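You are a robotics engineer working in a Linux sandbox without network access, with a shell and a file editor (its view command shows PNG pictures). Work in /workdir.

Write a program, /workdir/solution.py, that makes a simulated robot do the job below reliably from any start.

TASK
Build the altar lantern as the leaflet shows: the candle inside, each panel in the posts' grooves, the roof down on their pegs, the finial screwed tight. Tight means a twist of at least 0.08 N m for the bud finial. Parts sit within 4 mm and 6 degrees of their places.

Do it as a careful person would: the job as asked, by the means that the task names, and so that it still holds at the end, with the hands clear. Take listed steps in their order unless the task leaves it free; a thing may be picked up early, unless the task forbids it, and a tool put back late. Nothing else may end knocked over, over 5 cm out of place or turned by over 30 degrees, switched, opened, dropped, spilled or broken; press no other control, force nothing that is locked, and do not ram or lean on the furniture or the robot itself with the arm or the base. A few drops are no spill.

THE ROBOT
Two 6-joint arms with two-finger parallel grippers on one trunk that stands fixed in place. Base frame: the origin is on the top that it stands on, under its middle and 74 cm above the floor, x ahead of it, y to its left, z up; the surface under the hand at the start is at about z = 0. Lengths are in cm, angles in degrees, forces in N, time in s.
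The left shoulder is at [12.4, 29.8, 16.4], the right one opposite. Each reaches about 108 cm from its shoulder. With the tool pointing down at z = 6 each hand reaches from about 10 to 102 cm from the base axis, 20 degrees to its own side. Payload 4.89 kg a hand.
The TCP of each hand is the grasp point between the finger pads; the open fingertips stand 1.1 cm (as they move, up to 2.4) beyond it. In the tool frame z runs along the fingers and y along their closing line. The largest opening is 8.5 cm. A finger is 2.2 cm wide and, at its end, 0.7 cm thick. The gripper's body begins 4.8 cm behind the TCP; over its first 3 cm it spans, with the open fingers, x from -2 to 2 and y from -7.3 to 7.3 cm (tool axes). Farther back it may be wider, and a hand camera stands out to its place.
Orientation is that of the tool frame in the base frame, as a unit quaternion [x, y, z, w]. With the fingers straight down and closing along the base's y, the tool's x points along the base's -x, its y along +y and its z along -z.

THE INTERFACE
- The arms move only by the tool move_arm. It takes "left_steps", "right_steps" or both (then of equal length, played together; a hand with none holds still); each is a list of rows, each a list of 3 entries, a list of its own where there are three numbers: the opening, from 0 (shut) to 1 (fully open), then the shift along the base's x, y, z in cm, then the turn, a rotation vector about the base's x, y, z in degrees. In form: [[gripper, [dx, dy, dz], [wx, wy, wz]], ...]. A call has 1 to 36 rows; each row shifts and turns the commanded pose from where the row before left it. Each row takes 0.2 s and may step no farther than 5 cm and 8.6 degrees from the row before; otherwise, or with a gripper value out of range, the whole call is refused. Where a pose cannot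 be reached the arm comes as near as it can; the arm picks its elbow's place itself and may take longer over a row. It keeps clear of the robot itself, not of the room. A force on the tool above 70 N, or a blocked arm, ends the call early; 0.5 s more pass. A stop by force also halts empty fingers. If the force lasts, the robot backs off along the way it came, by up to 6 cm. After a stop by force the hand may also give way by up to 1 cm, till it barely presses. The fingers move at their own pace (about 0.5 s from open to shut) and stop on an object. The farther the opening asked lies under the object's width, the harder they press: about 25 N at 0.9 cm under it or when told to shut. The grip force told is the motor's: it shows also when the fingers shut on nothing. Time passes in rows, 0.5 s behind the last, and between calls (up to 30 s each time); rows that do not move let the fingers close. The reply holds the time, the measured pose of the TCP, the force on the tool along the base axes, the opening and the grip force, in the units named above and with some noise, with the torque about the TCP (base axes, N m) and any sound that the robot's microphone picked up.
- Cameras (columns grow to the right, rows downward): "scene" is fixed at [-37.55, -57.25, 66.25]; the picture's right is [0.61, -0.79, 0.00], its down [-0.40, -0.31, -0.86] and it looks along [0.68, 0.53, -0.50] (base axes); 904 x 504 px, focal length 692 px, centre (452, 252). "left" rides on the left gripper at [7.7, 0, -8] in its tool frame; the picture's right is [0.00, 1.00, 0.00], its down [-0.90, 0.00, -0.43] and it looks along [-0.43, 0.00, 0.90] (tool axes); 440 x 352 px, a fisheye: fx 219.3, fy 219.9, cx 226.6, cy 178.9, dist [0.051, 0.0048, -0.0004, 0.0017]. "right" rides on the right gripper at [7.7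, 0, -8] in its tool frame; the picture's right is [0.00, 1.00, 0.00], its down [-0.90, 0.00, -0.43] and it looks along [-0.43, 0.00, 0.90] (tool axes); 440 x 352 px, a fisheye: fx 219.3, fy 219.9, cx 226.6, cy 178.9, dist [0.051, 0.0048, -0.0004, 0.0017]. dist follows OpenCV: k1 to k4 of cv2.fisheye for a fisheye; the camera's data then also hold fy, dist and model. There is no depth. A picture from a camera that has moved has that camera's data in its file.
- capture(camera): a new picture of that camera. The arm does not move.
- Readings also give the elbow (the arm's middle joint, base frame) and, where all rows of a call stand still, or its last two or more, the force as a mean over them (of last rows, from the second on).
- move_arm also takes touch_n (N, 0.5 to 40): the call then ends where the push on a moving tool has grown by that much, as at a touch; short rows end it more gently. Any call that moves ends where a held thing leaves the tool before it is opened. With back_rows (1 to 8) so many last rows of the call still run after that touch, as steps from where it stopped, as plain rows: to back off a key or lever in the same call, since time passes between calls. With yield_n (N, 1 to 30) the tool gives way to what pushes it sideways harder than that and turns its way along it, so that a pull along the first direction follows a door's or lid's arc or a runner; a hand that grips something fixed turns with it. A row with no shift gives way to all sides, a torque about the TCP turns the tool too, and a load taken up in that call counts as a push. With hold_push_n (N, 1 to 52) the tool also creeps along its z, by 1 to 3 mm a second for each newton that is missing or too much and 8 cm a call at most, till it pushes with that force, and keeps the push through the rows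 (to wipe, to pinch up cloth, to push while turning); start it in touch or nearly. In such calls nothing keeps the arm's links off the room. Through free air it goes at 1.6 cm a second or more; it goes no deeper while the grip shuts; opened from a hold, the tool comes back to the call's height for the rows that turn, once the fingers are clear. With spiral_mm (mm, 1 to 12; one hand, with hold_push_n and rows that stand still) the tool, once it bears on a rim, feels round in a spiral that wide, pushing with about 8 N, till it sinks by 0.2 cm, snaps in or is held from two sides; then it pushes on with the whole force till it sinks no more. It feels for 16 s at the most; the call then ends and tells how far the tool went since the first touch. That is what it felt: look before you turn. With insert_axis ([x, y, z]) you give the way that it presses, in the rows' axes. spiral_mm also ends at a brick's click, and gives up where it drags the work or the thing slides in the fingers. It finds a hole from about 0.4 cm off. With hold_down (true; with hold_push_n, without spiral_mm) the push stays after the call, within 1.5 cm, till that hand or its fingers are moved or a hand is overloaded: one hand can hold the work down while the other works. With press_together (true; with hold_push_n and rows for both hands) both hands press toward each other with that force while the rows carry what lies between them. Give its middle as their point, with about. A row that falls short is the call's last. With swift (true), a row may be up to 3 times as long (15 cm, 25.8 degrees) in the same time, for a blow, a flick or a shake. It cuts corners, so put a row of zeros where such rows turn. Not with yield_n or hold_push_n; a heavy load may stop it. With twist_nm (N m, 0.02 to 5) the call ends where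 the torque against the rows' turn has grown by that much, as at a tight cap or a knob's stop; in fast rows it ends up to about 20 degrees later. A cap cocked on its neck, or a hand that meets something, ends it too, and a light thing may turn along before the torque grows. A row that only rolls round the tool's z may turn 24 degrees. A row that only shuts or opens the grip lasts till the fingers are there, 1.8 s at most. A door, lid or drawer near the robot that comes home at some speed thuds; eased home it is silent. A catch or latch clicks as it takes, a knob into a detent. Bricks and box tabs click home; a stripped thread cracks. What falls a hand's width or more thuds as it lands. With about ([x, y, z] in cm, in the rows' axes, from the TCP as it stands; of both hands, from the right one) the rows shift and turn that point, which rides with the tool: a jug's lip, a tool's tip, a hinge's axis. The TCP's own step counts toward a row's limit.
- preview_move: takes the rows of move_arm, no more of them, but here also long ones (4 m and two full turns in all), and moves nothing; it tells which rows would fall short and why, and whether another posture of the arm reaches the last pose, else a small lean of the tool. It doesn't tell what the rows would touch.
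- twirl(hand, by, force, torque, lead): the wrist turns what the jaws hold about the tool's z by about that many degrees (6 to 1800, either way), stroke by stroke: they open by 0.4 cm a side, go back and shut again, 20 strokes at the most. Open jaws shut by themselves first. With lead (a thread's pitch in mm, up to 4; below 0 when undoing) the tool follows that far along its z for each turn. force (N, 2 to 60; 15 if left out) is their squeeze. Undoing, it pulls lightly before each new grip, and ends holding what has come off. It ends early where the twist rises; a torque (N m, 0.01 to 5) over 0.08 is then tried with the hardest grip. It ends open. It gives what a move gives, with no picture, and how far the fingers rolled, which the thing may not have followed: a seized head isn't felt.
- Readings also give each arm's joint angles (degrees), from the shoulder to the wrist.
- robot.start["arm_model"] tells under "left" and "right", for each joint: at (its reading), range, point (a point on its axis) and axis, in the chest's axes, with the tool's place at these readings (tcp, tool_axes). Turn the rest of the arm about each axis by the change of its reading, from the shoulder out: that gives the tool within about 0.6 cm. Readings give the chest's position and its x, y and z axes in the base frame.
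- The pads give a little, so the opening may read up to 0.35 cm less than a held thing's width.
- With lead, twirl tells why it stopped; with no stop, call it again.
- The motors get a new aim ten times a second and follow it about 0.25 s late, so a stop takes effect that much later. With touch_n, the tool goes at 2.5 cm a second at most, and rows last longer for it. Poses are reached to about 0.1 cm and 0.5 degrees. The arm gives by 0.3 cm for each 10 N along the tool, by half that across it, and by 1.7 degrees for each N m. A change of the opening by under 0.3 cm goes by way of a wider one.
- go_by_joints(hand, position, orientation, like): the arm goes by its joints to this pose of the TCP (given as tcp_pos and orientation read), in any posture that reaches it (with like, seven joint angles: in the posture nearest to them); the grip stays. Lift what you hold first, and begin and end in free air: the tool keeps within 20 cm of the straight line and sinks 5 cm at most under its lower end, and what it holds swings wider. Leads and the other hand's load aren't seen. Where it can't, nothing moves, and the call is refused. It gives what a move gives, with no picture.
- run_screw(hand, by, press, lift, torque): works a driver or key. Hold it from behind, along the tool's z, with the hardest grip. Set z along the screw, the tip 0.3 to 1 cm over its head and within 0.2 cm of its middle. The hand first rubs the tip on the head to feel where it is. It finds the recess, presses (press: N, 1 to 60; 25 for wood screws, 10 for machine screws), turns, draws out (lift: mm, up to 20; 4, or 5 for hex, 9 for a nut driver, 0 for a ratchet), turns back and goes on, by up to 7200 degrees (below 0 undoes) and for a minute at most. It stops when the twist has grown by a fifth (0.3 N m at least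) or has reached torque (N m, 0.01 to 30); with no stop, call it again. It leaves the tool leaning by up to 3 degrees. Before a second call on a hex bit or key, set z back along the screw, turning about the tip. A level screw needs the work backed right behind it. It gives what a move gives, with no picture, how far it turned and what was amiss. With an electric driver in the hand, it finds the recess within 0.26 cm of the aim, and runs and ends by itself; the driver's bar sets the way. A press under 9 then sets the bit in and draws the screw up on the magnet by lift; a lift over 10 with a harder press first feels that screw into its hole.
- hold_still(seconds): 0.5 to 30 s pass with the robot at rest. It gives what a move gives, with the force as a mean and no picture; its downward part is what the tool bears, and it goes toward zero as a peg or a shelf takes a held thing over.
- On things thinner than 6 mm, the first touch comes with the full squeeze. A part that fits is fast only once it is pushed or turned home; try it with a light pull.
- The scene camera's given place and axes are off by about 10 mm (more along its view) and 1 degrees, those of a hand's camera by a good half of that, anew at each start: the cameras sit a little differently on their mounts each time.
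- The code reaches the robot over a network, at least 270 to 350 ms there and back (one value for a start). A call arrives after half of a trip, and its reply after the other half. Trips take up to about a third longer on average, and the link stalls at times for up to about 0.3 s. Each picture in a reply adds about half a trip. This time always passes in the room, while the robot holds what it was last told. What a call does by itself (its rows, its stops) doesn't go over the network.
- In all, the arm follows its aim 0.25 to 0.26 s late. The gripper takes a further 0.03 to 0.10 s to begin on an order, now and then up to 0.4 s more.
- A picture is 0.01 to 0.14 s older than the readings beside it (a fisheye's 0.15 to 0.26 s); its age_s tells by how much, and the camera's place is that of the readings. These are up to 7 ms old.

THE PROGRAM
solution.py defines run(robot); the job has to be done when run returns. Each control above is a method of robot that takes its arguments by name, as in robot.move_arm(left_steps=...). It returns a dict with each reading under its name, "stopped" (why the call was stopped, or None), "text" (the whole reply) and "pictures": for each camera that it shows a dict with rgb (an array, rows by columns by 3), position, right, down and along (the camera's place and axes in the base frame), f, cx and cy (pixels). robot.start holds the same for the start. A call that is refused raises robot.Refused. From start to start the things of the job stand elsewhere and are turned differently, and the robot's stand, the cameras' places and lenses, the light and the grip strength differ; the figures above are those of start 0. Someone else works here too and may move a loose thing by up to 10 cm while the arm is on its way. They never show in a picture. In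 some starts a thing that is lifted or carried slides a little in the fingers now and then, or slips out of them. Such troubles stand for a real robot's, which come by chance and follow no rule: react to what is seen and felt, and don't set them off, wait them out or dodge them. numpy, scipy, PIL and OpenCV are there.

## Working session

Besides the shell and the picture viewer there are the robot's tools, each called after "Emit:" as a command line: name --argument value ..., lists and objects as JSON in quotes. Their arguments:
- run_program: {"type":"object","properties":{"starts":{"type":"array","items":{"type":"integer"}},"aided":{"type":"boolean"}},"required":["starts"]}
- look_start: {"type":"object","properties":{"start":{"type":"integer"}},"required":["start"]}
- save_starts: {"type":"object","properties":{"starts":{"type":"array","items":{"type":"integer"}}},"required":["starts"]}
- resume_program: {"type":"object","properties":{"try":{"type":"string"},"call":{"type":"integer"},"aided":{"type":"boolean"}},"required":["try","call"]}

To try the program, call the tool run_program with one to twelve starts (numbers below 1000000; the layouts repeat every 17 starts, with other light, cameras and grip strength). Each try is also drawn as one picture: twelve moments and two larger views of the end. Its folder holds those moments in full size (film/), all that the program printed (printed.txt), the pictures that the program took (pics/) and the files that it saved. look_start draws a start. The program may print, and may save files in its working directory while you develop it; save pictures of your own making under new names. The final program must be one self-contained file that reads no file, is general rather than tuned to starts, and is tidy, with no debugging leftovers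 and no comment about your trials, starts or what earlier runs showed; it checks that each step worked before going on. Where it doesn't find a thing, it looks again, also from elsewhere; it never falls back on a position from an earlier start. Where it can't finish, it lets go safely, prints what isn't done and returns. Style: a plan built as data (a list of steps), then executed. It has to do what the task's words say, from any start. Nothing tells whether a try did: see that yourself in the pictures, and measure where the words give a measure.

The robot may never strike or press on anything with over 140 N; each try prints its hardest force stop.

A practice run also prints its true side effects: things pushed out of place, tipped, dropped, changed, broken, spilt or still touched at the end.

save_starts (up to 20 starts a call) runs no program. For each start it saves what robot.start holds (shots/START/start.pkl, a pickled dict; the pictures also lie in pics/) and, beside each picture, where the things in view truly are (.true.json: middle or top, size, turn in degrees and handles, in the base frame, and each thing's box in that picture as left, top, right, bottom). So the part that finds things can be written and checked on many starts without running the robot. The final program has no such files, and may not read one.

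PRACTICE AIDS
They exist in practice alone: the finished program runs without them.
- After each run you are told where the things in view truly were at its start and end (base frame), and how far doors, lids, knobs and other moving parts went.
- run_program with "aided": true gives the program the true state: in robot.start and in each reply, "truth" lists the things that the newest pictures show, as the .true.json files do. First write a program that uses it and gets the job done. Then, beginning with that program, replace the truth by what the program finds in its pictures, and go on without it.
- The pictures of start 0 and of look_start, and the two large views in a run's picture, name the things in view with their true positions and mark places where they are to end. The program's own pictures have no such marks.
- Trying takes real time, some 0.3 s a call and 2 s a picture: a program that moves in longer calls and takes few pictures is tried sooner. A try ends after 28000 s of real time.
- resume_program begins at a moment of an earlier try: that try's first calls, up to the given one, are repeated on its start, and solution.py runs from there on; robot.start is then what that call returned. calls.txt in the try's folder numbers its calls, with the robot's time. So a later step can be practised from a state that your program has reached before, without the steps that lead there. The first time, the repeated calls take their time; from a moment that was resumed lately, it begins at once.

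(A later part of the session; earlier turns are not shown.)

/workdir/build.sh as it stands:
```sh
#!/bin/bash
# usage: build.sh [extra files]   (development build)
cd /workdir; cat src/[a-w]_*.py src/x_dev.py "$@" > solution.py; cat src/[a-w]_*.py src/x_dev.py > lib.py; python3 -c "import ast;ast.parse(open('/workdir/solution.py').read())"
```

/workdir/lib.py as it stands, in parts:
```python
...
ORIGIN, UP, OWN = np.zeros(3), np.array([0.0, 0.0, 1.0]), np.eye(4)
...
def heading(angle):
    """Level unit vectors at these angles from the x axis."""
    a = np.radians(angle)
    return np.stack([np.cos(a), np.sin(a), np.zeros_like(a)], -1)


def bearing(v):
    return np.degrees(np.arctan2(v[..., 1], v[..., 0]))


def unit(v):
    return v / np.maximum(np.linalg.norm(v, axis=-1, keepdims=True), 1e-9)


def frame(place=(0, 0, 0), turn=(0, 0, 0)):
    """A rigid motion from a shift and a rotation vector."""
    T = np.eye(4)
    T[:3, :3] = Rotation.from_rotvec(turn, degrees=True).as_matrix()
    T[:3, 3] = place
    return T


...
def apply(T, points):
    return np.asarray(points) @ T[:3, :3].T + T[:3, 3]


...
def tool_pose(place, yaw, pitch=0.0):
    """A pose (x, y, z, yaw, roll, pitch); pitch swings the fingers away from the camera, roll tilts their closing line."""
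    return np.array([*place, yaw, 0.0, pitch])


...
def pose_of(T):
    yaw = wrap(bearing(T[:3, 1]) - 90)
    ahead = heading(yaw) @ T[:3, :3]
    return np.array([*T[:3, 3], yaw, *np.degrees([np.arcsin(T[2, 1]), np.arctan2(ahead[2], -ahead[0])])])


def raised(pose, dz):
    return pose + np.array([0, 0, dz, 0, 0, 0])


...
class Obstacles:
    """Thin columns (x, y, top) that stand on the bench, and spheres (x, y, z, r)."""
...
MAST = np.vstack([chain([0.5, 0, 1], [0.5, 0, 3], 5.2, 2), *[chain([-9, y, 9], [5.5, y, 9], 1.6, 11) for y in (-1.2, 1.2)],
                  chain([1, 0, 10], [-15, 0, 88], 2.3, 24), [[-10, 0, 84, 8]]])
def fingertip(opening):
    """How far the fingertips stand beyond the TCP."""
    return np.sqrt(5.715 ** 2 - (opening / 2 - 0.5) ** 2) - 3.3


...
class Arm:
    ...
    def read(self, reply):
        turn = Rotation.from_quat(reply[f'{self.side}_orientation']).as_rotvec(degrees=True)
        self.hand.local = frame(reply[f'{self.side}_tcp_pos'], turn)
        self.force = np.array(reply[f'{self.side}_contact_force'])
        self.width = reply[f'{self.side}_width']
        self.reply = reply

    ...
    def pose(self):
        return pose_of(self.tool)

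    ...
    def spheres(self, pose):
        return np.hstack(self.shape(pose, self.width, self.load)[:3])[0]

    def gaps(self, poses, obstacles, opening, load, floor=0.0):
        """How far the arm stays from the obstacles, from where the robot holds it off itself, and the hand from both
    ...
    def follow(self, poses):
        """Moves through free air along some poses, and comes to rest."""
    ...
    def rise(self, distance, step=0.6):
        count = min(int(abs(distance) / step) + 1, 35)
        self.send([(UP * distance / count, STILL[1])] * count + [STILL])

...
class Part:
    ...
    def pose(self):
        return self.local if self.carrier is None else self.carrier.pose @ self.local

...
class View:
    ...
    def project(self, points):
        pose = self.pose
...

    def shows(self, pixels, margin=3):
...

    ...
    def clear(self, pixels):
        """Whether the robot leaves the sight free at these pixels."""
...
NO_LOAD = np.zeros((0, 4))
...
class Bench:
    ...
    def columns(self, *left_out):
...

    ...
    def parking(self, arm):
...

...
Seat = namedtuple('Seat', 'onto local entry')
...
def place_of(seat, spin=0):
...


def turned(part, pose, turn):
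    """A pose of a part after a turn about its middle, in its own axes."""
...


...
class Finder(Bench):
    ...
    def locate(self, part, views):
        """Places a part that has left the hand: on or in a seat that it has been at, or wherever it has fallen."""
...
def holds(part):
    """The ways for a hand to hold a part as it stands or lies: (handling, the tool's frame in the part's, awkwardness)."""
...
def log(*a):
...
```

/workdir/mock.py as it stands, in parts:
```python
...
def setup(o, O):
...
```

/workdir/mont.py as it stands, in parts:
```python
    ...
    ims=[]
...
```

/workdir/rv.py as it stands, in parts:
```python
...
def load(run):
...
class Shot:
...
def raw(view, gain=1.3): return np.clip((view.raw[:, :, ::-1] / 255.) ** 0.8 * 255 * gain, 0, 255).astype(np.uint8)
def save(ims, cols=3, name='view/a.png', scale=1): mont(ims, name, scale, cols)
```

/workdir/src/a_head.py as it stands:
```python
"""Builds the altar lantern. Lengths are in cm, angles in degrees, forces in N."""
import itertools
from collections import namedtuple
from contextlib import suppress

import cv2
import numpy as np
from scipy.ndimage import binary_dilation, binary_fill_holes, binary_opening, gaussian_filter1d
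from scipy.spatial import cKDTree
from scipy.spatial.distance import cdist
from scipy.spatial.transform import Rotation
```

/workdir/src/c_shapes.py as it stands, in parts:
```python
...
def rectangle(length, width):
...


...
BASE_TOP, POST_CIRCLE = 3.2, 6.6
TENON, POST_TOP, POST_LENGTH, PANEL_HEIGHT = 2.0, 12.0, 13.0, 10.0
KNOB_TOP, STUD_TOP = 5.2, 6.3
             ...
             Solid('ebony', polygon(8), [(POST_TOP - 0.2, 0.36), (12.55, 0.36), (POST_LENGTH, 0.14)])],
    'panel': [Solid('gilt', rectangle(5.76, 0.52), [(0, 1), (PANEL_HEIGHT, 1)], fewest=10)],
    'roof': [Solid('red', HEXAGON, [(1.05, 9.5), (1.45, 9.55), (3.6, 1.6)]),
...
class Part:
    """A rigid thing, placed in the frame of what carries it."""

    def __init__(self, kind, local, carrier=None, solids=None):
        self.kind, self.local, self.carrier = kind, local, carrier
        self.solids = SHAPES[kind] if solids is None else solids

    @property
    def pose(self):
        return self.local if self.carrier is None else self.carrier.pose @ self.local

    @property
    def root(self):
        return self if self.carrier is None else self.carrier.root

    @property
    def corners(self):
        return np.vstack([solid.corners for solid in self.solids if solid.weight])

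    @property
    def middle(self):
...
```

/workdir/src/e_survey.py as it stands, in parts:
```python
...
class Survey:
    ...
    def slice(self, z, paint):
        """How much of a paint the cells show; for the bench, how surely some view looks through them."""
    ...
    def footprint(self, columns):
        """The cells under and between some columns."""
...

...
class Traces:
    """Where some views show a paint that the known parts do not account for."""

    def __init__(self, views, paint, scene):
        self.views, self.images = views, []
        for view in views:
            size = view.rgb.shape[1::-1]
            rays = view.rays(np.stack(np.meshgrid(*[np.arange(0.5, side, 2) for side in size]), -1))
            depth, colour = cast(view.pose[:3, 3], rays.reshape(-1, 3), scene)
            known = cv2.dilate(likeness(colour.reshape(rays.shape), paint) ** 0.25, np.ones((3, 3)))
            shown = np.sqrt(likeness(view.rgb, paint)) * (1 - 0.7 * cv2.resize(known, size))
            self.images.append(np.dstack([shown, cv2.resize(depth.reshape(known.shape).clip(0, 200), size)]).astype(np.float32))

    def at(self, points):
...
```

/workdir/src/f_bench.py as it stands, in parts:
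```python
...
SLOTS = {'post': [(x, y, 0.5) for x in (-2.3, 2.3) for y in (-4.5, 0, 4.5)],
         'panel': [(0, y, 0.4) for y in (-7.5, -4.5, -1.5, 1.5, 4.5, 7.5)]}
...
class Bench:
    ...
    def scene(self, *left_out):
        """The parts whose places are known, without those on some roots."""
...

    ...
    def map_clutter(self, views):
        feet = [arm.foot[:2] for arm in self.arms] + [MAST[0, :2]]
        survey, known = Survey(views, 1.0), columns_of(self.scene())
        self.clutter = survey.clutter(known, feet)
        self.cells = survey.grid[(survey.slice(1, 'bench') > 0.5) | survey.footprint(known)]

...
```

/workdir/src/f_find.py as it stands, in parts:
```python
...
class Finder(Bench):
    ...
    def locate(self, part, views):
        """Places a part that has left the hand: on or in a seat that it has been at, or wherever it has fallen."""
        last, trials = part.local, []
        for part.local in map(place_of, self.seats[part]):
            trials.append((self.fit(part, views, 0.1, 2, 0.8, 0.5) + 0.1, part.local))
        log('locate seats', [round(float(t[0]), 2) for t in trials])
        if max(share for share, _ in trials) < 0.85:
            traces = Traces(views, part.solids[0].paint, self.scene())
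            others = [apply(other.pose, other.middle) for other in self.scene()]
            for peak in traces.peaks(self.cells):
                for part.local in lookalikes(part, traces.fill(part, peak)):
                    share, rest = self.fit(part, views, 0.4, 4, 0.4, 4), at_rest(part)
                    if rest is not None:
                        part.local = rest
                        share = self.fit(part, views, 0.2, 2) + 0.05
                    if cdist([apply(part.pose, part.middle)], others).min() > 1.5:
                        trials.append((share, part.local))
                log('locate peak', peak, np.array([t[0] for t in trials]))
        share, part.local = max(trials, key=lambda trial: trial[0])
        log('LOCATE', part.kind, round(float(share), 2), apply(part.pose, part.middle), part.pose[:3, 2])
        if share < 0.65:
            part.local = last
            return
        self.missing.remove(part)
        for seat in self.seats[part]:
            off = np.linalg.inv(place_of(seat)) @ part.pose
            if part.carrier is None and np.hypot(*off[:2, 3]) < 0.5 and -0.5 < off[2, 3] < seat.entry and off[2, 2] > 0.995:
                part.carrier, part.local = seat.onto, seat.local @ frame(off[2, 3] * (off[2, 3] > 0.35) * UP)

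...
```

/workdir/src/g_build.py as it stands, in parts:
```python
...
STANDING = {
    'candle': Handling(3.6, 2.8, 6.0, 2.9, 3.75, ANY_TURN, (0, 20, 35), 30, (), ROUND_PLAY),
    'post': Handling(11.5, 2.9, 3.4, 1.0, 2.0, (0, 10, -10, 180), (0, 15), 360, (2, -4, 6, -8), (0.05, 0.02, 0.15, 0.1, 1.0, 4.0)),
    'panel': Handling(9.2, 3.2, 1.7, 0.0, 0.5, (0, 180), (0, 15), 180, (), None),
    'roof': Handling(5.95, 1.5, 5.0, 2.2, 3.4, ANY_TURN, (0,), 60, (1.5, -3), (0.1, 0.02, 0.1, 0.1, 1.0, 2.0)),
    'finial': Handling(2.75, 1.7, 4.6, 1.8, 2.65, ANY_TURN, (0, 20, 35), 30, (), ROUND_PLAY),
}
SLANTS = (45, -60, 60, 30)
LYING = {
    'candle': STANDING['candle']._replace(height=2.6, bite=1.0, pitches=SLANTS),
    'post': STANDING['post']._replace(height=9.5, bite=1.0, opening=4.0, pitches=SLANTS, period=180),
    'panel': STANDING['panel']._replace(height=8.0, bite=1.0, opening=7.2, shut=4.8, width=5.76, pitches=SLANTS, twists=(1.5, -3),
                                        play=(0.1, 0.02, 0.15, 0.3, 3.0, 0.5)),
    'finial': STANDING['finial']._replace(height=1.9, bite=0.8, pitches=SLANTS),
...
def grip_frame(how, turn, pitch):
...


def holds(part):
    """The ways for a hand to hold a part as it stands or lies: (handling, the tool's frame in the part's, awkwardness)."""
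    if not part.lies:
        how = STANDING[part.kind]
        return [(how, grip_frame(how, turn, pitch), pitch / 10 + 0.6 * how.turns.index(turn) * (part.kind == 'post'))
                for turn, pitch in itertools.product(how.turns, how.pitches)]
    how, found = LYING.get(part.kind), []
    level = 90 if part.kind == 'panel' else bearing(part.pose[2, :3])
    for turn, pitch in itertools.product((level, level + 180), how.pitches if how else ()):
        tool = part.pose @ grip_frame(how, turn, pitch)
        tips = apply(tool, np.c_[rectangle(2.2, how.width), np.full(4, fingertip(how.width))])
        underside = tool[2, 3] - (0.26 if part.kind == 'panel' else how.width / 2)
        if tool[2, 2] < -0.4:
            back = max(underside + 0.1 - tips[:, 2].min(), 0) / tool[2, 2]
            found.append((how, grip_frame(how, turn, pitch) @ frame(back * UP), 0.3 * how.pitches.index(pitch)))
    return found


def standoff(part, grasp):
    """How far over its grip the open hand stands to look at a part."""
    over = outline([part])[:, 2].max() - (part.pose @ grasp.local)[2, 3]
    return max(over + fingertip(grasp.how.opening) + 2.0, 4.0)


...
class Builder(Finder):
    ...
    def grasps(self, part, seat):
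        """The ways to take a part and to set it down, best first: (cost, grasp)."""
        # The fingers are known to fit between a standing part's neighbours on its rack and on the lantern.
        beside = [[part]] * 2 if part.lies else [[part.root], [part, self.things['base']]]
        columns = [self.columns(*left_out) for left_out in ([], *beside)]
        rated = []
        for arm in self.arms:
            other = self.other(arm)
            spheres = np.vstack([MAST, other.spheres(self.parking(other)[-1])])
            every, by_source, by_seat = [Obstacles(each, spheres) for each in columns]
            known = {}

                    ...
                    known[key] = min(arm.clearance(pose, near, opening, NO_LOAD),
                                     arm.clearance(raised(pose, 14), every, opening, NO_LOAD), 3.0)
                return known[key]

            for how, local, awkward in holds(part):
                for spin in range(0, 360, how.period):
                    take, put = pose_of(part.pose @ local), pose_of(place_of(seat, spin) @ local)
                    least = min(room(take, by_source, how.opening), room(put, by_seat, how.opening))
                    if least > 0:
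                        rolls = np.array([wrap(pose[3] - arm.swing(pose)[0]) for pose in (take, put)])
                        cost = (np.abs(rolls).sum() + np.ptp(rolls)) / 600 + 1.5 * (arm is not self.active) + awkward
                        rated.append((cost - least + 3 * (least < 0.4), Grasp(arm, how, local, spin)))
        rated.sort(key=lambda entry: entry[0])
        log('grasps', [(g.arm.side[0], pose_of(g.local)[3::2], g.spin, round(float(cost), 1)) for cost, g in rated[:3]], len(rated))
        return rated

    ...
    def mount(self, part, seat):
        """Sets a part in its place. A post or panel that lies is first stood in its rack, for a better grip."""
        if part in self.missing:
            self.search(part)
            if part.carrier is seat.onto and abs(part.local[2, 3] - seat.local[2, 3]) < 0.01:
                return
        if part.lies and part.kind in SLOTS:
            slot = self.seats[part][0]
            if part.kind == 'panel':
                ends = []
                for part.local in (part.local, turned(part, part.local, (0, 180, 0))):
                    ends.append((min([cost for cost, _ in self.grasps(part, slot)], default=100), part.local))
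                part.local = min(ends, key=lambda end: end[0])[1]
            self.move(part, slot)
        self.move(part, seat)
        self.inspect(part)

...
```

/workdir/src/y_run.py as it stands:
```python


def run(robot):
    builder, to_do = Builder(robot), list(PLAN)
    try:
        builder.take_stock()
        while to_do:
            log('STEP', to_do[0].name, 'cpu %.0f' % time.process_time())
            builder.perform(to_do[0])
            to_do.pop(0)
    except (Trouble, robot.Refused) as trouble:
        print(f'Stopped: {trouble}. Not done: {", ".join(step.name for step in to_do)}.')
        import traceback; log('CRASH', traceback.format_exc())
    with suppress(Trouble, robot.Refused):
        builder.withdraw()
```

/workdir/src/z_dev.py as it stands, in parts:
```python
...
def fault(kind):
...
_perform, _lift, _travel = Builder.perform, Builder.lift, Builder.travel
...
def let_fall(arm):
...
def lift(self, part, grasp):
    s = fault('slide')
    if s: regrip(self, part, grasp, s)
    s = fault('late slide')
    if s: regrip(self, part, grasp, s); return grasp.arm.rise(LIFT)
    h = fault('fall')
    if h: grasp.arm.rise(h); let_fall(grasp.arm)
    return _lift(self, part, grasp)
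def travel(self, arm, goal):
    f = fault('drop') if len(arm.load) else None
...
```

View /workdir/view/a.png

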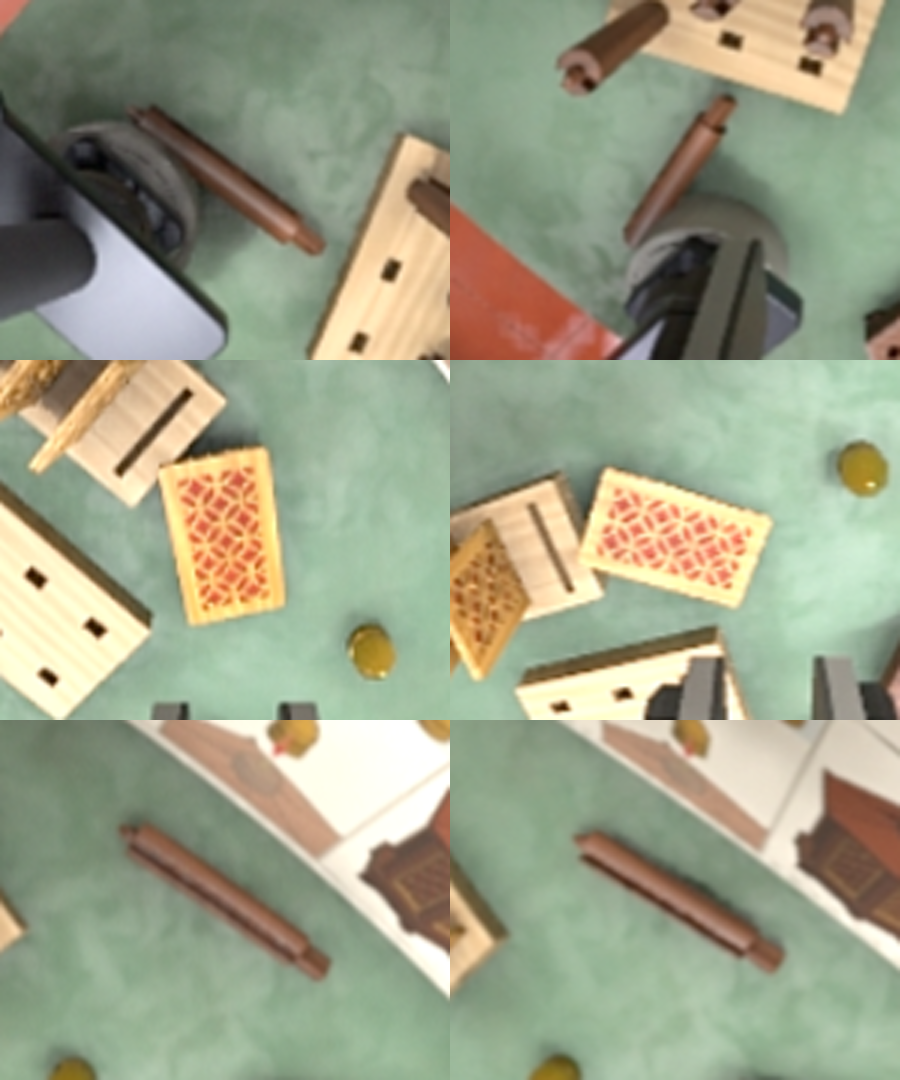

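```bash
cd /workdir; export OMP_NUM_THREADS=1; python heldset.py 022 023 | sed 's/pos-\?0.[01] //g; s/(t1)//g'; echo; grep -l "left the tool" runs/0[01]*/log.txt runs/0[01]*/printed.txt runs/020*/log.txt 2>/dev/null; grep -h -B3 "left the tool" runs/01*/log.txt | cut -c1-220 | head -30
```

```text
300: can1.3 can-0.1 can-0.0 can-0.0 pos1.4 pos1.2 pan3.0 pan0.0(x-0.2) pan-0.0(x-0.2)(t2) pan1.7 pan1.7 pan1.9 pan2.0 pan2.9 pan0.0 pan0.7 pan-0.0 pan0.0 pan-0.0 pan0.0 roo0.9 roo0.0 roo0.0 roo0.1 fin0.9(x-0.2) fin0.4(x-0.2) fin0.4(x-0.2) fin0.3(x-0.2) 
301: can-0.0 can-0.0 pan-0.0 pan0.0 pan-0.0 pan0.0 pan0.0 pan-0.0 pan-0.0 pan-0.0 pan-0.0 pan0.0 pan0.0 pan-0.0 roo-0.0 roo0.1 fin0.0 fin0.0 
302: can0.0 can0.0 pan-0.1 pan-0.0 pan-0.1 pan-0.0 pan0.0 pan0.0 pan0.1 pan0.0 pan-0.0 pan-0.0 pan0.0 pan0.0 roo0.0 roo0.1 fin0.1 fin0.0 
303: can-0.0 can0.0 pan-0.0 pan0.0 pan0.0 pan0.0 pan-0.0 pan-0.0 pan0.0 pan-0.0 pan-0.0 pan0.0 pan0.1 pan0.0 roo0.1 roo-0.0 fin0.1 fin0.0 
304: can0.0 can-0.0 pos0.0 pos-0.0 
305: can-0.0 can-0.1 can-0.2 pan-0.0 pan-0.0 pan-0.0 pan-0.0 pan-0.0 pan0.7 pan-0.0 pan0.0 pan0.0 pan0.7 pan-0.0 pan-0.0 roo0.0 roo-0.0 roo0.4 fin0.0 fin-0.1 fin-0.4 
306: can0.0 can0.0 pan0.0 
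307: can0.0 can0.1 
runs/014_start157/log.txt
runs/016_start242/log.txt
runs/020_start50/log.txt
   [30] r 2r  pose=[ 22.83 -26.58   5.08  89.96   0.22] miss=[ -2.83   0.59 104.64] F=[-0.1  0.7  0.3] w=4.6 g=0.1  ["right hand out of reach, approached as far as the arm can: row 1 (row 1: the arm would meet the robot'
      settle [  0.68  -0.17 -23.32] [-0.22  0.13  0.04]
   [31] r 2r  pose=[ 22.82 -26.6    5.14  89.96   0.22] miss=[ -2.93   0.39 105.24] F=[-0.4  0.   2.2] w=1.95 g=2.5  
   [33] r 6r  pose=[ 22.86 -26.59   6.64  89.97   0.22] miss=[-2.59  0.57 20.22] F=[0.2 0.1 0.3] w=1.79 g=0.0 stopped in row 3 (right hand): the held thing left the tool; the commanded pose is now the measured one 
--
      settle [-0.13 -0.41 -0.11] [0.2  0.08 0.12]
   [444] l 2r  pose=[39.19 28.84  9.72 -0.52  0.08] miss=[0.89 0.53 1.03] F=[ 0.9 -0.4  1.7] w=0.5 g=37.1  
   [447] l 7r  pose=[39.17 28.81 12.66 -0.52  0.08] miss=[0.68 0.22 0.42] F=[0.3 0.2 0. ] w=0.5 g=36.8  
   [449] l 8r  pose=[39.19 28.75 24.04 -0.52  0.31] miss=[  0.88  -0.38 -15.78] F=[ 0.3  0.6 -0.8] w=0.0 g=32.3 stopped in row 8 (left hand): the held thing left the tool; the commanded pose is now the measured one 
```

```bash
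cd /workdir; export OMP_NUM_THREADS=1; cat mock.py | head -60; cat t15.py
```

```text
# planning only: exact arms, places and clutter from a saved look of a dev run
import lib, pickle, sys, time, os, glob
from lib import *
from rv import load
L = []
lib.log = lambda *a: L.append(' '.join(map(str, a))); lib.trace = lambda *a: None
class Mock:
    def __init__(s, O):
        r = {}
        for k, p in (('left', O[7]['tool']), ('right', O[3]['tool'])):
            r.update({k + '_tcp_pos': p[:3, 3], k + '_orientation': Rotation.from_matrix(p[:3, :3]).as_quat(), k + '_contact_force': [0, 0, 0], k + '_width': 8.5})
        s.start = dict(r, arm_model={'left': {'point': [[6, 42, 0]]}, 'right': {'point': [[6, -42, 0]]}}, stopped=None, text=''); s.now = dict(s.start); s.rows = 0
    def move_arm(s, **kw):
        k = 'left' if 'left_steps' in kw else 'right'
        p = np.array(s.now[k + '_tcp_pos'], float); R = Rotation.from_quat(s.now[k + '_orientation'])
        for g, d, w in kw[k + '_steps']: p += d; R = Rotation.from_rotvec(w, degrees=True) * R; s.rows += 1
        s.now = dict(s.now, **{k + '_tcp_pos': p, k + '_orientation': R.as_quat(), k + '_width': g * 8.5}); return s.now
    def preview_move(s, **kw): return s.now
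def setup(o, O):
    b = Builder(Mock(O))
    for p, (k, l, c) in zip(b.parts, o['parts']):
        p.local = l.copy(); p.carrier = None if c is None else b.arms[o['side'] == 'left'].hand if c == 'hand' else b.parts[c]
    b.missing = []; b.clutter = o['clutter']
    R, Lf = b.arms; top = apply(b.things['base'].pose, 26 * UP)
    for a in b.arms: b.make_way(a); b.look = lambda a: 1; b.look_at(a, top - 23 * UP, 32, a.swing(tool_pose(top, 0))[0] + np.array([150, 170, 130, 110, 90, 0]))
    return b
from mock import *
from rv import *
lib.log=print
O=load('020_start50'); o=O[58]
b=Builder(Mock(O))
for p,(k,l,c) in zip(b.parts,o['parts']): p.local=l.copy(); p.carrier=None if c is None else b.parts[c]
b.missing=[]; b.things['roof'].local=upright(32.4,-16,0,bearing(b.things['roof'].local[:3,0]))
b.map_clutter([Shot(x).view for x in O[:30]])
part=[p for p in b.parts if p.kind=='panel' and p.carrier is None][0]; b.missing=[part]
step=PLAN[9]; b.seats[part].append(Seat(b.things['base'],step.local,step.entry))
V=[Shot(x).view for x in O[58:62]]
t=time.time(); b.locate(part,V); print(time.time()-t, part.pose)
T=Traces(V,'gilt',b.scene(part))
save([show(v,[part],b.scene(),box=440)[44:396] for v in V]+[np.repeat((im[...,:1]*255).astype(np.uint8),3,2) for im in T.images],4)
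b.active=b.arms[0]
for part.local in (part.local,turned(part,part.local,(0,180,0))): b.grasps(part,b.seats[part][0])
print([place_of(s)[:3,3] for s in b.seats[part]]); print([p.pose[:3,3] for p in b.parts if p.kind=='panel'])
part.local=place_of(b.seats[part][0]); b.missing=[part]
print([Edges(v,[part],b.scene()+[part],1).weight.sum() for v in V])
```

```bash
cd /workdir; export OMP_NUM_THREADS=1; cat >> mock.py <<'E'
def lost_state(run, n=4):
    """The builder as it was at the first looks for a lost part, and those views."""
    from rv import Shot
    O = load(run); first = next(i for i, o in enumerate(O) if i > 28 and o['lost'] and (o['lost'][0] > 5 or o['seats'][o['lost'][0]])); o = O[first]
    b = setup(o, O); b.missing = [b.parts[i] for i in o['lost']]; b.cells = o['cells']
    b.seats = {p: [Seat(None if k is None else b.parts[k], l, e) for k, l, e in ss] for p, ss in zip(b.parts, o['seats'])}
    b.active = b.arms[o['side'] == 'left']
    return b, b.missing[0], [Shot(x).view for x in O[first:first + n]]
E
cat > t20.py <<'E'
from mock import *
b,part,V=lost_state(sys.argv[1]); lib.log=print
b.locate(part,V); seat=b.seats[part][0]
for part.local in (part.local,turned(part,part.local,(0,180,0))) if part.kind=='panel' else [part.local]:
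  for arm in b.arms:
    other=b.other(arm); sph=np.vstack([MAST,other.spheres(b.parking(other)[-1])]); ob=Obstacles(b.columns(part),sph); ev=Obstacles(b.columns(),sph)
    for how,local,awk in holds(part):
        f=lambda p:(arm.gaps(p,ob,how.opening,NO_LOAD),arm.gaps(raised(p,14),ev,how.opening,NO_LOAD))
        take=pose_of(part.pose@local); print(arm.side[0],take.round(0),*f(take),'|',*[np.min(f(pose_of(place_of(seat,sp)@local)),0) for sp in (0,180)])
E
python t20.py 023_start306 | cut -c1-200
```

```text
locate seats [0.51, 0.51, 0.63]
locate peak [28.7   4.99  1.28] [0.51 0.51 0.63 1.  ]
locate peak [34.47 10.1   2.09] [0.51 0.51 0.63 1.   1.  ]
locate peak [-10.   -30.48   1.5 ] [0.51 0.51 0.63 1.   1.   0.24]
LOCATE panel 1.0 [31.34  7.33  1.38] [0.6  0.79 0.15]
r [ 34.  11.   4.  54.   7. -36.] [ 2.28 21.99 -1.46] [15.07 21.99  7.44] | [ 5.74 16.21  3.24] [ 6.44 21.99 -2.09]
r [ 34.  10.   4.  54.   7. -21.] [ 4.72 21.99 -0.05] [15.96 21.99  7.62] | [ 1.4  14.92  1.85] [-100. -100. -100.]
r [ 35.  12.   4.  54.   7. -51.] [-2.66 21.99 -1.4 ] [ 6.22 20.65  7.05] | [18.63 18.39  3.1 ] [ 9.83 21.99  0.46]
r [  34.   10.    4. -126.   -7.   21.] [ 4.72 21.99 -0.05] [15.96 21.99  7.62] | [ 1.4  14.92  3.29] [-100. -100. -100.]
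l [ 34.  11.   4.  54.   7. -36.] [ 3.43 15.3  -1.46] [ 3.85 18.28  7.44] | [ 3.85 20.57  3.24] [ 1.52  4.62 -2.09]
l [ 34.  10.   4.  54.   7. -21.] [ 3.85 15.26 -0.05] [ 3.85 18.45  7.62] | [ 3.85 21.52  1.85] [-0.11  3.17 -2.54]
l [ 35.  12.   4.  54.   7. -51.] [ 3.01 15.89 -1.4 ] [ 3.85 18.38  7.05] | [ 3.85 19.14  3.1 ] [1.34 7.97 0.46]
l [  34.   10.    4. -126.   -7.   21.] [ 3.85 15.26 -0.05] [ 3.85 18.45  7.62] | [ 3.85 21.52  3.29] [-0.11  3.17 -0.25]
r [  28.    2.    3. -126.   -7.  -54.] [-100. -100. -100.] [-100. -100. -100.] | [ 6.11 16.03  3.78] [ 6.45 21.99 -1.6 ]
r [  29.    3.    3. -126.   -7.  -39.] [-100. -100. -100.] [-100. -100. -100.] | [ 1.45 14.72  1.72] [-100. -100. -100.]
r [29.  3.  3. 54.  7. 39.] [-3.01  9.99 -2.71] [17.63 12.09  2.13] | [ 1.45 14.72  3.74] [-100. -100. -100.]
l [  28.    2.    3. -126.   -7.  -54.] [-3.21 20.74 -2.77] [ 3.85 21.57  5.28] | [ 3.85 20.73  3.78] [ 1.68  4.99 -1.6 ]
l [  29.    3.    3. -126.   -7.  -39.] [-0.97 19.58 -0.05] [ 3.85 20.98  9.05] | [ 3.85 21.58  1.72] [-0.27  3.43 -2.54]
l [29.  3.  3. 54.  7. 39.] [-0.97 19.58 -2.71] [ 3.85 20.98  2.13] | [ 3.85 21.58  3.74] [-0.27  3.43 -0.09]
```

```bash
cd /workdir; export OMP_NUM_THREADS=1; python - <<'E'
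p='src/g_build.py'; s=open(p).read()
a=s.index("def holds(part):"); b=s.index("def standoff(")
s=s[:a]+'''def holds(part):
    """The ways for a hand to hold a part as it stands, leans or lies: (handling, the tool's frame in the part's, awkwardness)."""
    found, how = [], STANDING[part.kind]
    for turn, pitch in itertools.product(how.turns, () if part.lies else how.pitches):
        found.append((how, grip_frame(how, turn, pitch), pitch / 10 + 0.6 * how.turns.index(turn) * (part.kind == 'post')))
    if part.leans and part.kind in LYING:
        how, down = LYING[part.kind], unit(-part.pose[2, :3] * [part.kind != 'panel', 1, 0])
        under = PANEL_THICKNESS / 2 if part.kind == 'panel' else how.width / 2
        for turn, pitch in itertools.product(bearing(down) + np.array([0, 180]), how.pitches):
            tool = grip_frame(how, turn, pitch)
            tips = apply(tool, np.c_[rectangle(2.2, how.width), np.full(4, fingertip(how.width))])
            if tool[:3, 2] @ down > 0.4:
                back = max((tips @ down).max() - under + 0.08, 0) / (tool[:3, 2] @ down)
                found.append((how, tool @ frame(-back * UP), 0.3 * how.pitches.index(pitch)))
    return found


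'''+s[b:]
s=s.replace("SLANTS = (45, -60, 60, 30)","SLANTS = (45, 60, -60, 30, -45, -30)")
s=s.replace("beside = [[part]] * 2 if part.lies else","beside = [[part]] * 2 if part.leans else")
s=s.replace("if part.lies and part.kind in SLOTS:","if part.leans and part.kind in SLOTS:")
s=s.replace("A post or panel that lies is first","A post or panel that has fallen is first")
s=s.replace("                    if least > 0:\n","                    if least > -0.5 * part.leans:\n")
open(p,'w').write(s)
p='src/c_shapes.py'; s=open(p).read()
s=s.replace('''    @property
    def lies(self):''','''    @property
    def leans(self):
        return self.pose[2, 2] < 0.985

    @property
    def lies(self):''')
s=s.replace("TENON, POST_TOP, POST_LENGTH, PANEL_HEIGHT = 2.0, 12.0, 13.0, 10.0","TENON, POST_TOP, POST_LENGTH = 2.0, 12.0, 13.0\nPANEL_HEIGHT, PANEL_THICKNESS = 10.0, 0.52").replace("rectangle(5.76, 0.52)","rectangle(5.76, PANEL_THICKNESS)")
open(p,'w').write(s)
p='src/e_survey.py'; s=open(p).read()
s=s.replace('''    """Where some views show a paint that the known parts do not account for."""

    def __init__(self, views, paint, scene):
        self.views, self.images = views, []
''','''    """Where some views show a paint that the known parts and the clutter do not account for."""

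    def __init__(self, views, paint, scene, clutter):
        self.views, self.images = views, []
        clutter = np.vstack([clutter * [1, 1, share] for share in np.linspace(0, 1, 12)])
''')
s=s.replace('''            self.images.append(np.dstack([shown, cv2.resize(depth.reshape(known.shape).clip(0, 200), size)]).astype(np.float32))
''','''            depth = cv2.resize(depth.reshape(known.shape).clip(0, 200), size)
            for pixel in view.project(clutter[clutter[:, 2] < 30]).astype(int).tolist():
                cv2.circle(depth, pixel, 4, 0, -1)
            self.images.append(np.dstack([shown, depth]).astype(np.float32))
''')
open(p,'w').write(s)
p='src/f_find.py'; s=open(p).read()
s=s.replace("Traces(views, part.solids[0].paint, self.scene())","Traces(views, part.solids[0].paint, self.scene(), self.clutter)")
open(p,'w').write(s)
p='src/f_bench.py'; s=open(p).read()
s=s.replace("self.cells = survey.grid[(survey.slice(1, 'bench') > 0.5) | survey.footprint(known)]","self.cells = survey.grid[binary_erosion((survey.slice(1, 'bench') > 0.5) | survey.footprint(known), iterations=2)]")
open(p,'w').write(s)
p='src/a_head.py'; s=open(p).read()
s=s.replace("binary_dilation, binary_fill_holes","binary_dilation, binary_erosion, binary_fill_holes")
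open(p,'w').write(s)
p='src/f_find.py'; s=open(p).read()
s=s.replace("log('locate peak', peak, np.array([t[0] for t in trials]))","log('locate peak', peak, max(t[0] for t in trials))")
open(p,'w').write(s)
E
./build.sh src/y_run.py src/z_dev.py; for r in 306 307; do python t20.py 023_start$r | cut -c1-200 | head -16; done
```

```text
locate seats [0.51, 0.51, 0.63]
locate peak [28.7   4.99  1.28] 0.9965614998752361
locate peak [34.47 10.1   2.09] 0.9965614998752361
locate peak [-10.   -30.48   1.5 ] 0.9965614998752361
LOCATE panel 1.0 [31.34  7.33  1.38] [0.6  0.79 0.15]
r [ 34.  11.   4.  54.   7. -36.] [ 2.28 21.99 -1.58] [15.06 21.99  7.35] | [ 5.66 16.25  3.13] [ 6.3  21.99 -2.18]
r [ 34.  10.   4.  54.   7. -21.] [ 4.56 21.99 -0.04] [15.96 21.99  7.48] | [ 1.39 15.    1.92] [-100. -100. -100.]
r [ 35.  12.   4.  54.   7. -51.] [-2.61 21.99 -1.43] [ 6.17 20.72  7.01] | [18.6  18.4   3.03] [ 9.84 21.99  0.47]
r [  34.   10.    4. -126.   -7.   21.] [ 4.56 21.99 -0.04] [15.96 21.99  7.48] | [ 1.39 15.    3.12] [-100. -100. -100.]
r [  34.   11.    4. -126.   -7.   36.] [ 2.28 21.99 -1.58] [15.06 21.99  7.35] | [ 5.66 16.25  3.13] [ 6.3  21.99 -0.03]
r [  35.   12.    4. -126.   -7.   51.] [-2.61 21.99 -1.43] [ 6.17 21.99  6.63] | [18.6  18.4   3.03] [ 9.84 21.99  0.47]
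l [ 34.  11.   4.  54.   7. -36.] [ 3.26 15.25 -1.58] [ 3.85 18.23  7.35] | [ 3.85 20.53  3.13] [ 1.44  4.54 -2.18]
l [ 34.  10.   4.  54.   7. -21.] [ 3.85 15.22 -0.04] [ 3.85 18.39  7.48] | [ 3.85 21.5   1.92] [-0.03  3.06 -2.45]
l [ 35.  12.   4.  54.   7. -51.] [ 3.01 15.86 -1.43] [ 3.85 18.34  7.01] | [ 3.85 19.11  3.03] [1.27 7.93 0.47]
l [  34.   10.    4. -126.   -7.   21.] [ 3.85 15.22 -0.04] [ 3.85 18.39  7.48] | [ 3.85 21.5   3.12] [-0.03  3.06 -0.26]
l [  34.   11.    4. -126.   -7.   36.] [ 3.26 15.25 -1.58] [ 3.85 18.23  7.35] | [ 3.85 20.53  3.13] [ 1.44  4.54 -0.03]
locate seats [0.37, 0.37, 0.23]
locate peak [-11.11 -46.88   1.64] 0.37029239617627285
locate peak [40.48 -0.07  1.26] 0.8988754509374285
locate peak [ -6.79 -40.69   6.52] 0.8988754509374285
LOCATE post 0.9 [40.15  1.97  1.  ] [-0.17  0.98  0.  ]
r [ 39.   6.   3. 100.  -0. -45.] [ 1.05 21.99 -0.35] [12.33 21.99  4.64] | [15.14 17.77 -1.51] [-1.56 21.07 -0.9 ]
r [ 39.   6.   3. 100.  -0. -30.] [ 3.76 21.99 -0.2 ] [14.72 21.99  4.87] | [14.96 18.09 -1.64] [ 0.6  21.6  -0.96]
r [ 39.   7.   2. 100.  -0. -60.] [-1.51 21.99 -1.08] [ 6.82 21.99  4.1 ] | [13.96 17.99 -0.18] [-3.87 20.52 -1.05]
r [ 39.   6.   3. -80.   0.  30.] [ 3.76 21.99 -0.2 ] [14.72 21.99  4.87] | [14.96 18.09 -1.64] [ 0.6  21.6  -0.96]
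r [ 39.   6.   3. -80.   0.  45.] [ 1.05 21.99 -0.35] [12.33 21.99  4.64] | [15.14 17.77 -1.51] [-1.56 21.07 -0.9 ]
r [ 39.   7.   2. -80.   0.  60.] [-1.51 21.99 -3.01] [ 6.82 21.99  1.93] | [13.96 17.99 -0.18] [-3.87 20.52 -1.05]
l [ 39.   6.   3. 100.  -0. -45.] [ 1.05  8.76 -0.35] [ 2.59 11.72  4.64] | [ 3.85 17.21 -1.51] [ 3.85  5.34 -0.9 ]
l [ 39.   6.   3. 100.  -0. -30.] [ 3.76 12.02 -0.2 ] [ 3.85 14.71  4.87] | [ 3.85 16.46 -1.64] [ 3.85  4.6  -0.96]
l [ 39.   7.   2. 100.  -0. -60.] [-2.22  6.9  -1.08] [-0.8  7.5  4.1] | [ 3.85 16.73 -0.18] [ 3.85  7.47 -1.05]
l [ 39.   6.   3. -80.   0.  30.] [ 3.76 12.02 -0.2 ] [ 3.85 14.71  4.87] | [ 3.85 16.46 -1.64] [ 3.85  4.6  -0.96]
l [ 39.   6.   3. -80.   0.  45.] [ 1.05  8.76 -0.35] [ 2.59 11.72  4.64] | [ 3.85 17.21 -1.51] [ 3.85  5.34 -0.9 ]
```

```bash
cd /workdir; python - <<'E'
p='src/z_dev.py'; s=open(p).read()
s=s.replace("    return _lift(self, part, grasp)\n","""    m = fault('miss')
    if m:
        arm = grasp.arm; arm.rise(m[0]); arm.follow([tool_pose(arm.pose[:3] + m[1] * heading(bearing(self.things['panel rack'].pose[:3, 1])), arm.pose[3]) + [0, 0, 0, 0, m[2], 0]]); let_fall(arm)
    return _lift(self, part, grasp)
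""")
open(p,'w').write(s)
E
cat > faults.py <<'E'
FAULTS = {
 306: {'panel 1': [('drop', 0.4)], 'panel 5': [('drop', 0.6)]},
 308: {'panel 1': [('miss', (5, -0.4, -5))], 'panel 3': [('miss', (5, 0.4, 4))], 'panel 5': [('miss', (6, -0.5, 6))]},
 309: {'panel 2': [('miss', (5, -0.4, 5))], 'panel 4': [('miss', (5, -0.6, -4))], 'panel 6': [('miss', (6, 0.5, 6))]},
}
E
./build.sh src/y_run.py src/z_dev.py
```

```text
(no output)
```

Emit:
run_program --starts '[306,308,309]' --aided true

```text
start 306: the program ran to its end; ended at 665 s after 319 calls; force stops 0; side effects: none; picture: runs/024_start306/film.png
truly, at the start (base frame, cm): lantern base middle [14.9, -9.1, 2.0], turned -95.0 degrees; battery candle middle [10.8, 10.6, 3.1], turned -156.0 degrees; lantern post middle [17.9, 18.2, 7.0], turned 0.0 degrees; pierced panel middle [32.4, 29.3, 5.4], turned 2.0 degrees; lantern post middle [22.5, 18.2, 7.0], turned 0.0 degrees; pierced panel middle [32.5, 26.3, 5.4], turned 2.0 degrees; lantern post middle [17.9, 13.7, 7.0], turned 0.0 degrees; pierced panel middle [32.7, 23.3, 5.4], turned 2.0 degrees; lantern post middle [22.5, 13.7, 7.0], turned 0.0 degrees; pierced panel middle [32.8, 20.3, 5.4], turned 2.0 degrees; lantern post middle [17.9, 9.2, 7.0], turned 0.0 degrees; pierced panel middle [32.9, 17.3, 5.4], turned 2.0 degrees; lantern post middle [22.5, 9.2, 7.0], turned 0.0 degrees; pierced panel middle [33.0, 14.3, 5.4], turned 2.0 degrees; lantern roof middle [27.1, -31.6, 3.2], turned -78.0 degrees; bud finial middle [32.6, -4.1, 2.1], turned 143.0 degrees
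truly, at the end (base frame, cm): lantern base middle [14.9, -9.1, 2.0], turned -95.0 degrees; battery candle middle [14.9, -9.1, 6.3], turned 170.0 degrees; lantern post middle [15.4, -2.5, 7.8], turned 85.0 degrees; pierced panel middle [32.4, 29.3, 5.4], turned 2.0 degrees; lantern post middle [14.3, -15.7, 7.8], turned -95.0 degrees; pierced panel middle [32.5, 26.3, 5.4], turned 2.0 degrees; lantern post middle [20.8, -6.3, 7.8], turned 24.0 degrees; pierced panel middle [32.7, 23.3, 5.4], turned 2.0 degrees; lantern post middle [8.9, -11.9, 7.8], turned -155.0 degrees; pierced panel middle [32.8, 20.3, 5.4], turned 2.0 degrees; lantern post middle [20.3, -12.9, 7.8], turned -36.0 degrees; pierced panel middle [32.9, 17.3, 5.4], turned 2.0 degrees; lantern post middle [9.4, -5.3, 7.8], turned 145.0 degrees; pierced panel middle [24.4, 0.7, 0.3], turned -30.0 degrees; lantern roof middle [27.1, -31.6, 3.2], turned -78.0 degrees; bud finial middle [32.6, -4.1, 2.1], turned 143.0 degrees
panel 1: it slipped out of the fingers
panel 1: no arm can take the panel to its place
panel 1: no arm can take the panel to its place
panel 1: no arm can take the panel to its place
panel 1: no arm can take the panel to its place
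Stopped: panel 1 failed 5 times. Not done: panel 1, panel 2, panel 3, panel 4, panel 5, panel 6, roof, finial on its stud, finial tight.

start 308: the program ran to its end; ended at 1405 s after 718 calls; force stops 0; side effects: none; picture: runs/024_start308/film.png
truly, at the start (base frame, cm): lantern base middle [19.9, 5.3, 2.0], turned 147.0 degrees; battery candle middle [14.4, -11.6, 3.1], turned -33.0 degrees; lantern post middle [14.6, 30.4, 7.0], turned -5.0 degrees; pierced panel middle [37.5, 27.0, 5.4], turned 1.0 degrees; lantern post middle [19.1, 30.0, 7.0], turned -5.0 degrees; pierced panel middle [37.5, 24.0, 5.4], turned 1.0 degrees; lantern post middle [14.2, 25.9, 7.0], turned -5.0 degrees; pierced panel middle [37.5, 21.0, 5.4], turned 1.0 degrees; lantern post middle [18.7, 25.5, 7.0], turned -5.0 degrees; pierced panel middle [37.5, 18.0, 5.4], turned 1.0 degrees; lantern post middle [13.7, 21.4, 7.0], turned -6.0 degrees; pierced panel middle [37.6, 15.0, 5.4], turned 1.0 degrees; lantern post middle [18.3, 21.0, 7.0], turned -5.0 degrees; pierced panel middle [37.6, 12.0, 5.4], turned 1.0 degrees; lantern roof middle [30.3, -23.7, 3.2], turned 175.0 degrees; bud finial middle [37.3, -7.8, 2.1], turned -20.0 degrees
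truly, at the end (base frame, cm): lantern base middle [19.9, 5.3, 2.0], turned 148.0 degrees; battery candle middle [19.9, 5.3, 6.3], turned -5.0 degrees; lantern post middle [20.2, 11.9, 7.8], turned 87.0 degrees; pierced panel middle [37.5, 27.3, 5.4], turned 1.0 degrees; lantern post middle [19.6, -1.3, 7.8], turned -91.0 degrees; pierced panel middle [37.5, 25.6, 6.4], turned 1.0 degrees; lantern post middle [25.8, 8.4, 7.8], turned 28.0 degrees; pierced panel middle [14.2, 5.6, 8.2], turned 88.0 degrees; lantern post middle [14.1, 2.3, 7.8], turned -152.0 degrees; pierced panel middle [17.3, 10.4, 8.2], turned -153.0 degrees; lantern post middle [25.5, 1.8, 7.8], turned -33.0 degrees; pierced panel middle [23.0, 10.1, 8.2], turned -33.0 degrees; lantern post middle [14.3, 8.9, 7.8], turned 148.0 degrees; pierced panel middle [25.6, 5.1, 8.2], turned -93.0 degrees; lantern roof middle [30.3, -23.7, 3.2], turned 175.0 degrees; bud finial middle [37.3, -7.8, 2.1], turned -20.0 degrees
panel 1: it slipped out of the fingers
panel 1: the panel is not where it was seen
panel 3: it slipped out of the fingers
panel 5: it slipped out of the fingers
panel 5: the panel is not to be found
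panel 5: no arm can take the panel to its place
panel 5: no arm can take the panel to its place
panel 5: no arm can take the panel to its place
Stopped: panel 5 failed 5 times. Not done: panel 5, panel 6, roof, finial on its stud, finial tight.

start 309: the program ran to its end; ended at 742 s after 373 calls; force stops 0; side effects: none; picture: runs/024_start309/film.png
truly, at the start (base frame, cm): lantern base middle [37.2, 2.0, 2.0], turned -92.0 degrees; battery candle middle [21.3, 5.9, 3.1], turned -15.0 degrees; lantern post middle [13.9, 24.2, 7.0], turned 16.0 degrees; pierced panel middle [29.6, 29.4, 5.4], turned 23.0 degrees; lantern post middle [18.4, 25.5, 7.0], turned 16.0 degrees; pierced panel middle [30.8, 26.6, 5.4], turned 23.0 degrees; lantern post middle [15.2, 19.9, 7.0], turned 16.0 degrees; pierced panel middle [32.0, 23.8, 5.4], turned 23.0 degrees; lantern post middle [19.6, 21.2, 7.0], turned 16.0 degrees; pierced panel middle [33.2, 21.1, 5.4], turned 23.0 degrees; lantern post middle [16.5, 15.5, 7.0], turned 16.0 degrees; pierced panel middle [34.4, 18.3, 5.4], turned 23.0 degrees; lantern post middle [20.9, 16.8, 7.0], turned 16.0 degrees; pierced panel middle [35.6, 15.6, 5.4], turned 23.0 degrees; lantern roof middle [34.9, -30.3, 3.2], turned -154.0 degrees; lantern leaflet middle [60.8, 11.1, 13.3], turned -89.0 degrees
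truly, at the end (base frame, cm): lantern base middle [37.3, 2.0, 2.0], turned -92.0 degrees; battery candle middle [37.3, 2.0, 6.3], turned -47.0 degrees; lantern post middle [37.5, 8.5, 7.8], turned 88.0 degrees; pierced panel middle [29.6, 29.4, 5.4], turned 23.0 degrees; lantern post middle [37.1, -4.6, 7.8], turned -90.0 degrees; pierced panel middle [30.8, 26.6, 5.4], turned 23.0 degrees; lantern post middle [43.0, 5.2, 7.8], turned 28.0 degrees; pierced panel middle [32.0, 23.9, 5.4], turned 23.0 degrees; lantern post middle [31.5, -1.1, 7.8], turned -151.0 degrees; pierced panel middle [33.2, 21.1, 5.4], turned 23.0 degrees; lantern post middle [42.9, -1.4, 7.8], turned -31.0 degrees; pierced panel middle [36.1, 14.3, 3.8], turned 23.0 degrees; lantern post middle [31.6, 5.5, 7.8], turned 150.0 degrees; pierced panel middle [42.9, 1.9, 8.2], turned 89.0 degrees; lantern roof middle [34.9, -30.3, 3.2], turned -154.0 degrees; bud finial middle [20.4, -10.7, 2.1], turned 87.0 degrees
panel 2: it slipped out of the fingers
panel 2: no arm can take the panel to its place
panel 2: no arm can take the panel to its place
panel 2: no arm can take the panel to its place
panel 2: no arm can take the panel to its place
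Stopped: panel 2 failed 5 times. Not done: panel 2, panel 3, panel 4, panel 5, panel 6, roof, finial on its stud, finial tight.
```

```bash
cd /workdir; export OMP_NUM_THREADS=1; for s in 306 308 309; do echo == $s; awk '/INJECT/{f=1} f' runs/024_start$s/log.txt | grep -E "INJECT|TROUBLE|LOCATE|locate|grasps \[\]|sight panel [0-9]" | cut -c1-120 | head -32 | uniq; done; cat > t19.py <<'E'
from rv import *
ims=[]
for run,kind,at in (('024_start306','panel',(24.4,.7,0.3)),('024_start308','panel',(37.5,25.6,6.4)),('024_start309','panel',(36.1,14.3,3.8))):
    O=load(run); best=[]
    for i,o in list(enumerate(O))[::-1]:
        if o['lost'] and o['lost'][0]>5 and i>28:
            s=Shot(o); u=s.view.project(np.array([at],float))
            if s.view.shows(u,30)[0] and s.view.clear(u[None])[0,0]: best.append((np.linalg.norm(s.view.pose[:3,3]-at),i,u[0],s))
            if len(best)==4: break
    for d,i,u,s in best[:2]:
        im=cv2.getRectSubPix(raw(s.view),(200,140),tuple(map(float,u))); ims.append(cv2.resize(im,None,fx=2,fy=2,interpolation=cv2.INTER_CUBIC))
save(ims,2)
E
python t19.py
```

```text
== 306
INJECT panel 1 ('drop', 0.4)
TROUBLE it slipped out of the fingers
locate seats [0.34, 0.34, 0.64]
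locate peak [23.91 -0.12  1.53] 1.0340921838999768
locate peak [22.  2. 10.] 1.034092186370724
LOCATE panel 1.03 [24.42  0.73  0.26] [ 0.5   0.86 -0.  ]
grasps [] 0
TROUBLE no arm can take the panel to its place
grasps [] 0
TROUBLE no arm can take the panel to its place
grasps [] 0
TROUBLE no arm can take the panel to its place
grasps [] 0
TROUBLE no arm can take the panel to its place
== 308
INJECT panel 1 ('miss', (5, -0.4, -5))
TROUBLE it slipped out of the fingers
locate seats [0.28, 0.28, 0.47]
locate peak [37.95  1.1   1.46] 1.0413161561772497
locate peak [38.04  8.56  1.37] 1.0413161561772497
LOCATE panel 1.04 [37.91  4.42  0.26] [-0.02  1.    0.  ]
grasps [] 0
sight panel 1.00 129 [ 0.02 -0.   -0.   -0.   -0.08  0.  ]
sight panel 1.00 104 [-0.   -0.   -0.02  0.    0.11 -0.  ]
sight panel 1.00 129 [-0.    0.    0.02  0.    0.06 -0.  ]
sight panel 1.00 104 [-0.01 -0.   -0.01  0.    0.   -0.  ]
TROUBLE the panel is not where it was seen
grasps [] 0
sight panel 1.00 104 [-0.01  0.    0.03 -0.   -0.14  0.  ]
INJECT panel 3 ('miss', (5, 0.4, 4))
TROUBLE it slipped out of the fingers
locate seats [0.33, 0.33, 0.37]
locate peak [38.03  9.    1.64] 0.37438508974527507
locate peak [-7.   10.55  3.  ] 0.37438508974527507
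locate peak [37.   -8.    2.44] 0.37438508974527507
LOCATE panel 0.37 [17.36 10.11  5.4 ] [ 0.   -0.01  1.  ]
locate seats [0.29, 0.29, 0.4]
locate peak [38.27  9.    1.78] 0.8919523974981494
locate peak [37.34 -8.    2.57] 0.8919523974981494
locate peak [ -8.   -17.54   3.  ] 0.8919523974981494
LOCATE panel 0.89 [37.75 13.17  2.46] [ 0.02 -1.   -0.02]
grasps [] 0
sight panel 0.91 32 [ 0.07 -0.    0.01 -0.01 -0.1  -0.  ]
INJECT panel 5 ('miss', (6, -0.5, 6))
TROUBLE it slipped out of the fingers
locate seats [0.34, 0.34, 0.45]
locate peak [37.37 -8.21  1.81] 0.4498818439918951
== 309
INJECT panel 2 ('miss', (5, -0.4, 5))
TROUBLE it slipped out of the fingers
locate seats [0.41, 0.41, 0.3]
locate peak [37.48 12.08  2.51] 0.4338823593000216
locate peak [-1.   -9.48  7.  ] 0.4338823593000216
locate peak [36.   12.51 10.  ] 0.4338823593000216
LOCATE panel 0.43 [36.14 14.09  3.23] [-0.61  0.73  0.31]
locate seats [0.33, 0.33, 0.37]
locate peak [38.89 12.52  2.97] 0.8910621413503488
locate peak [ -2. -11.   7.] 0.8910621413503488
LOCATE panel 0.89 [36.18 14.29  3.76] [ 0.37 -0.88  0.3 ]
grasps [] 0
TROUBLE no arm can take the panel to its place
grasps [] 0
TROUBLE no arm can take the panel to its place
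grasps [] 0
TROUBLE no arm can take the panel to its place
grasps [] 0
TROUBLE no arm can take the panel to its place
```

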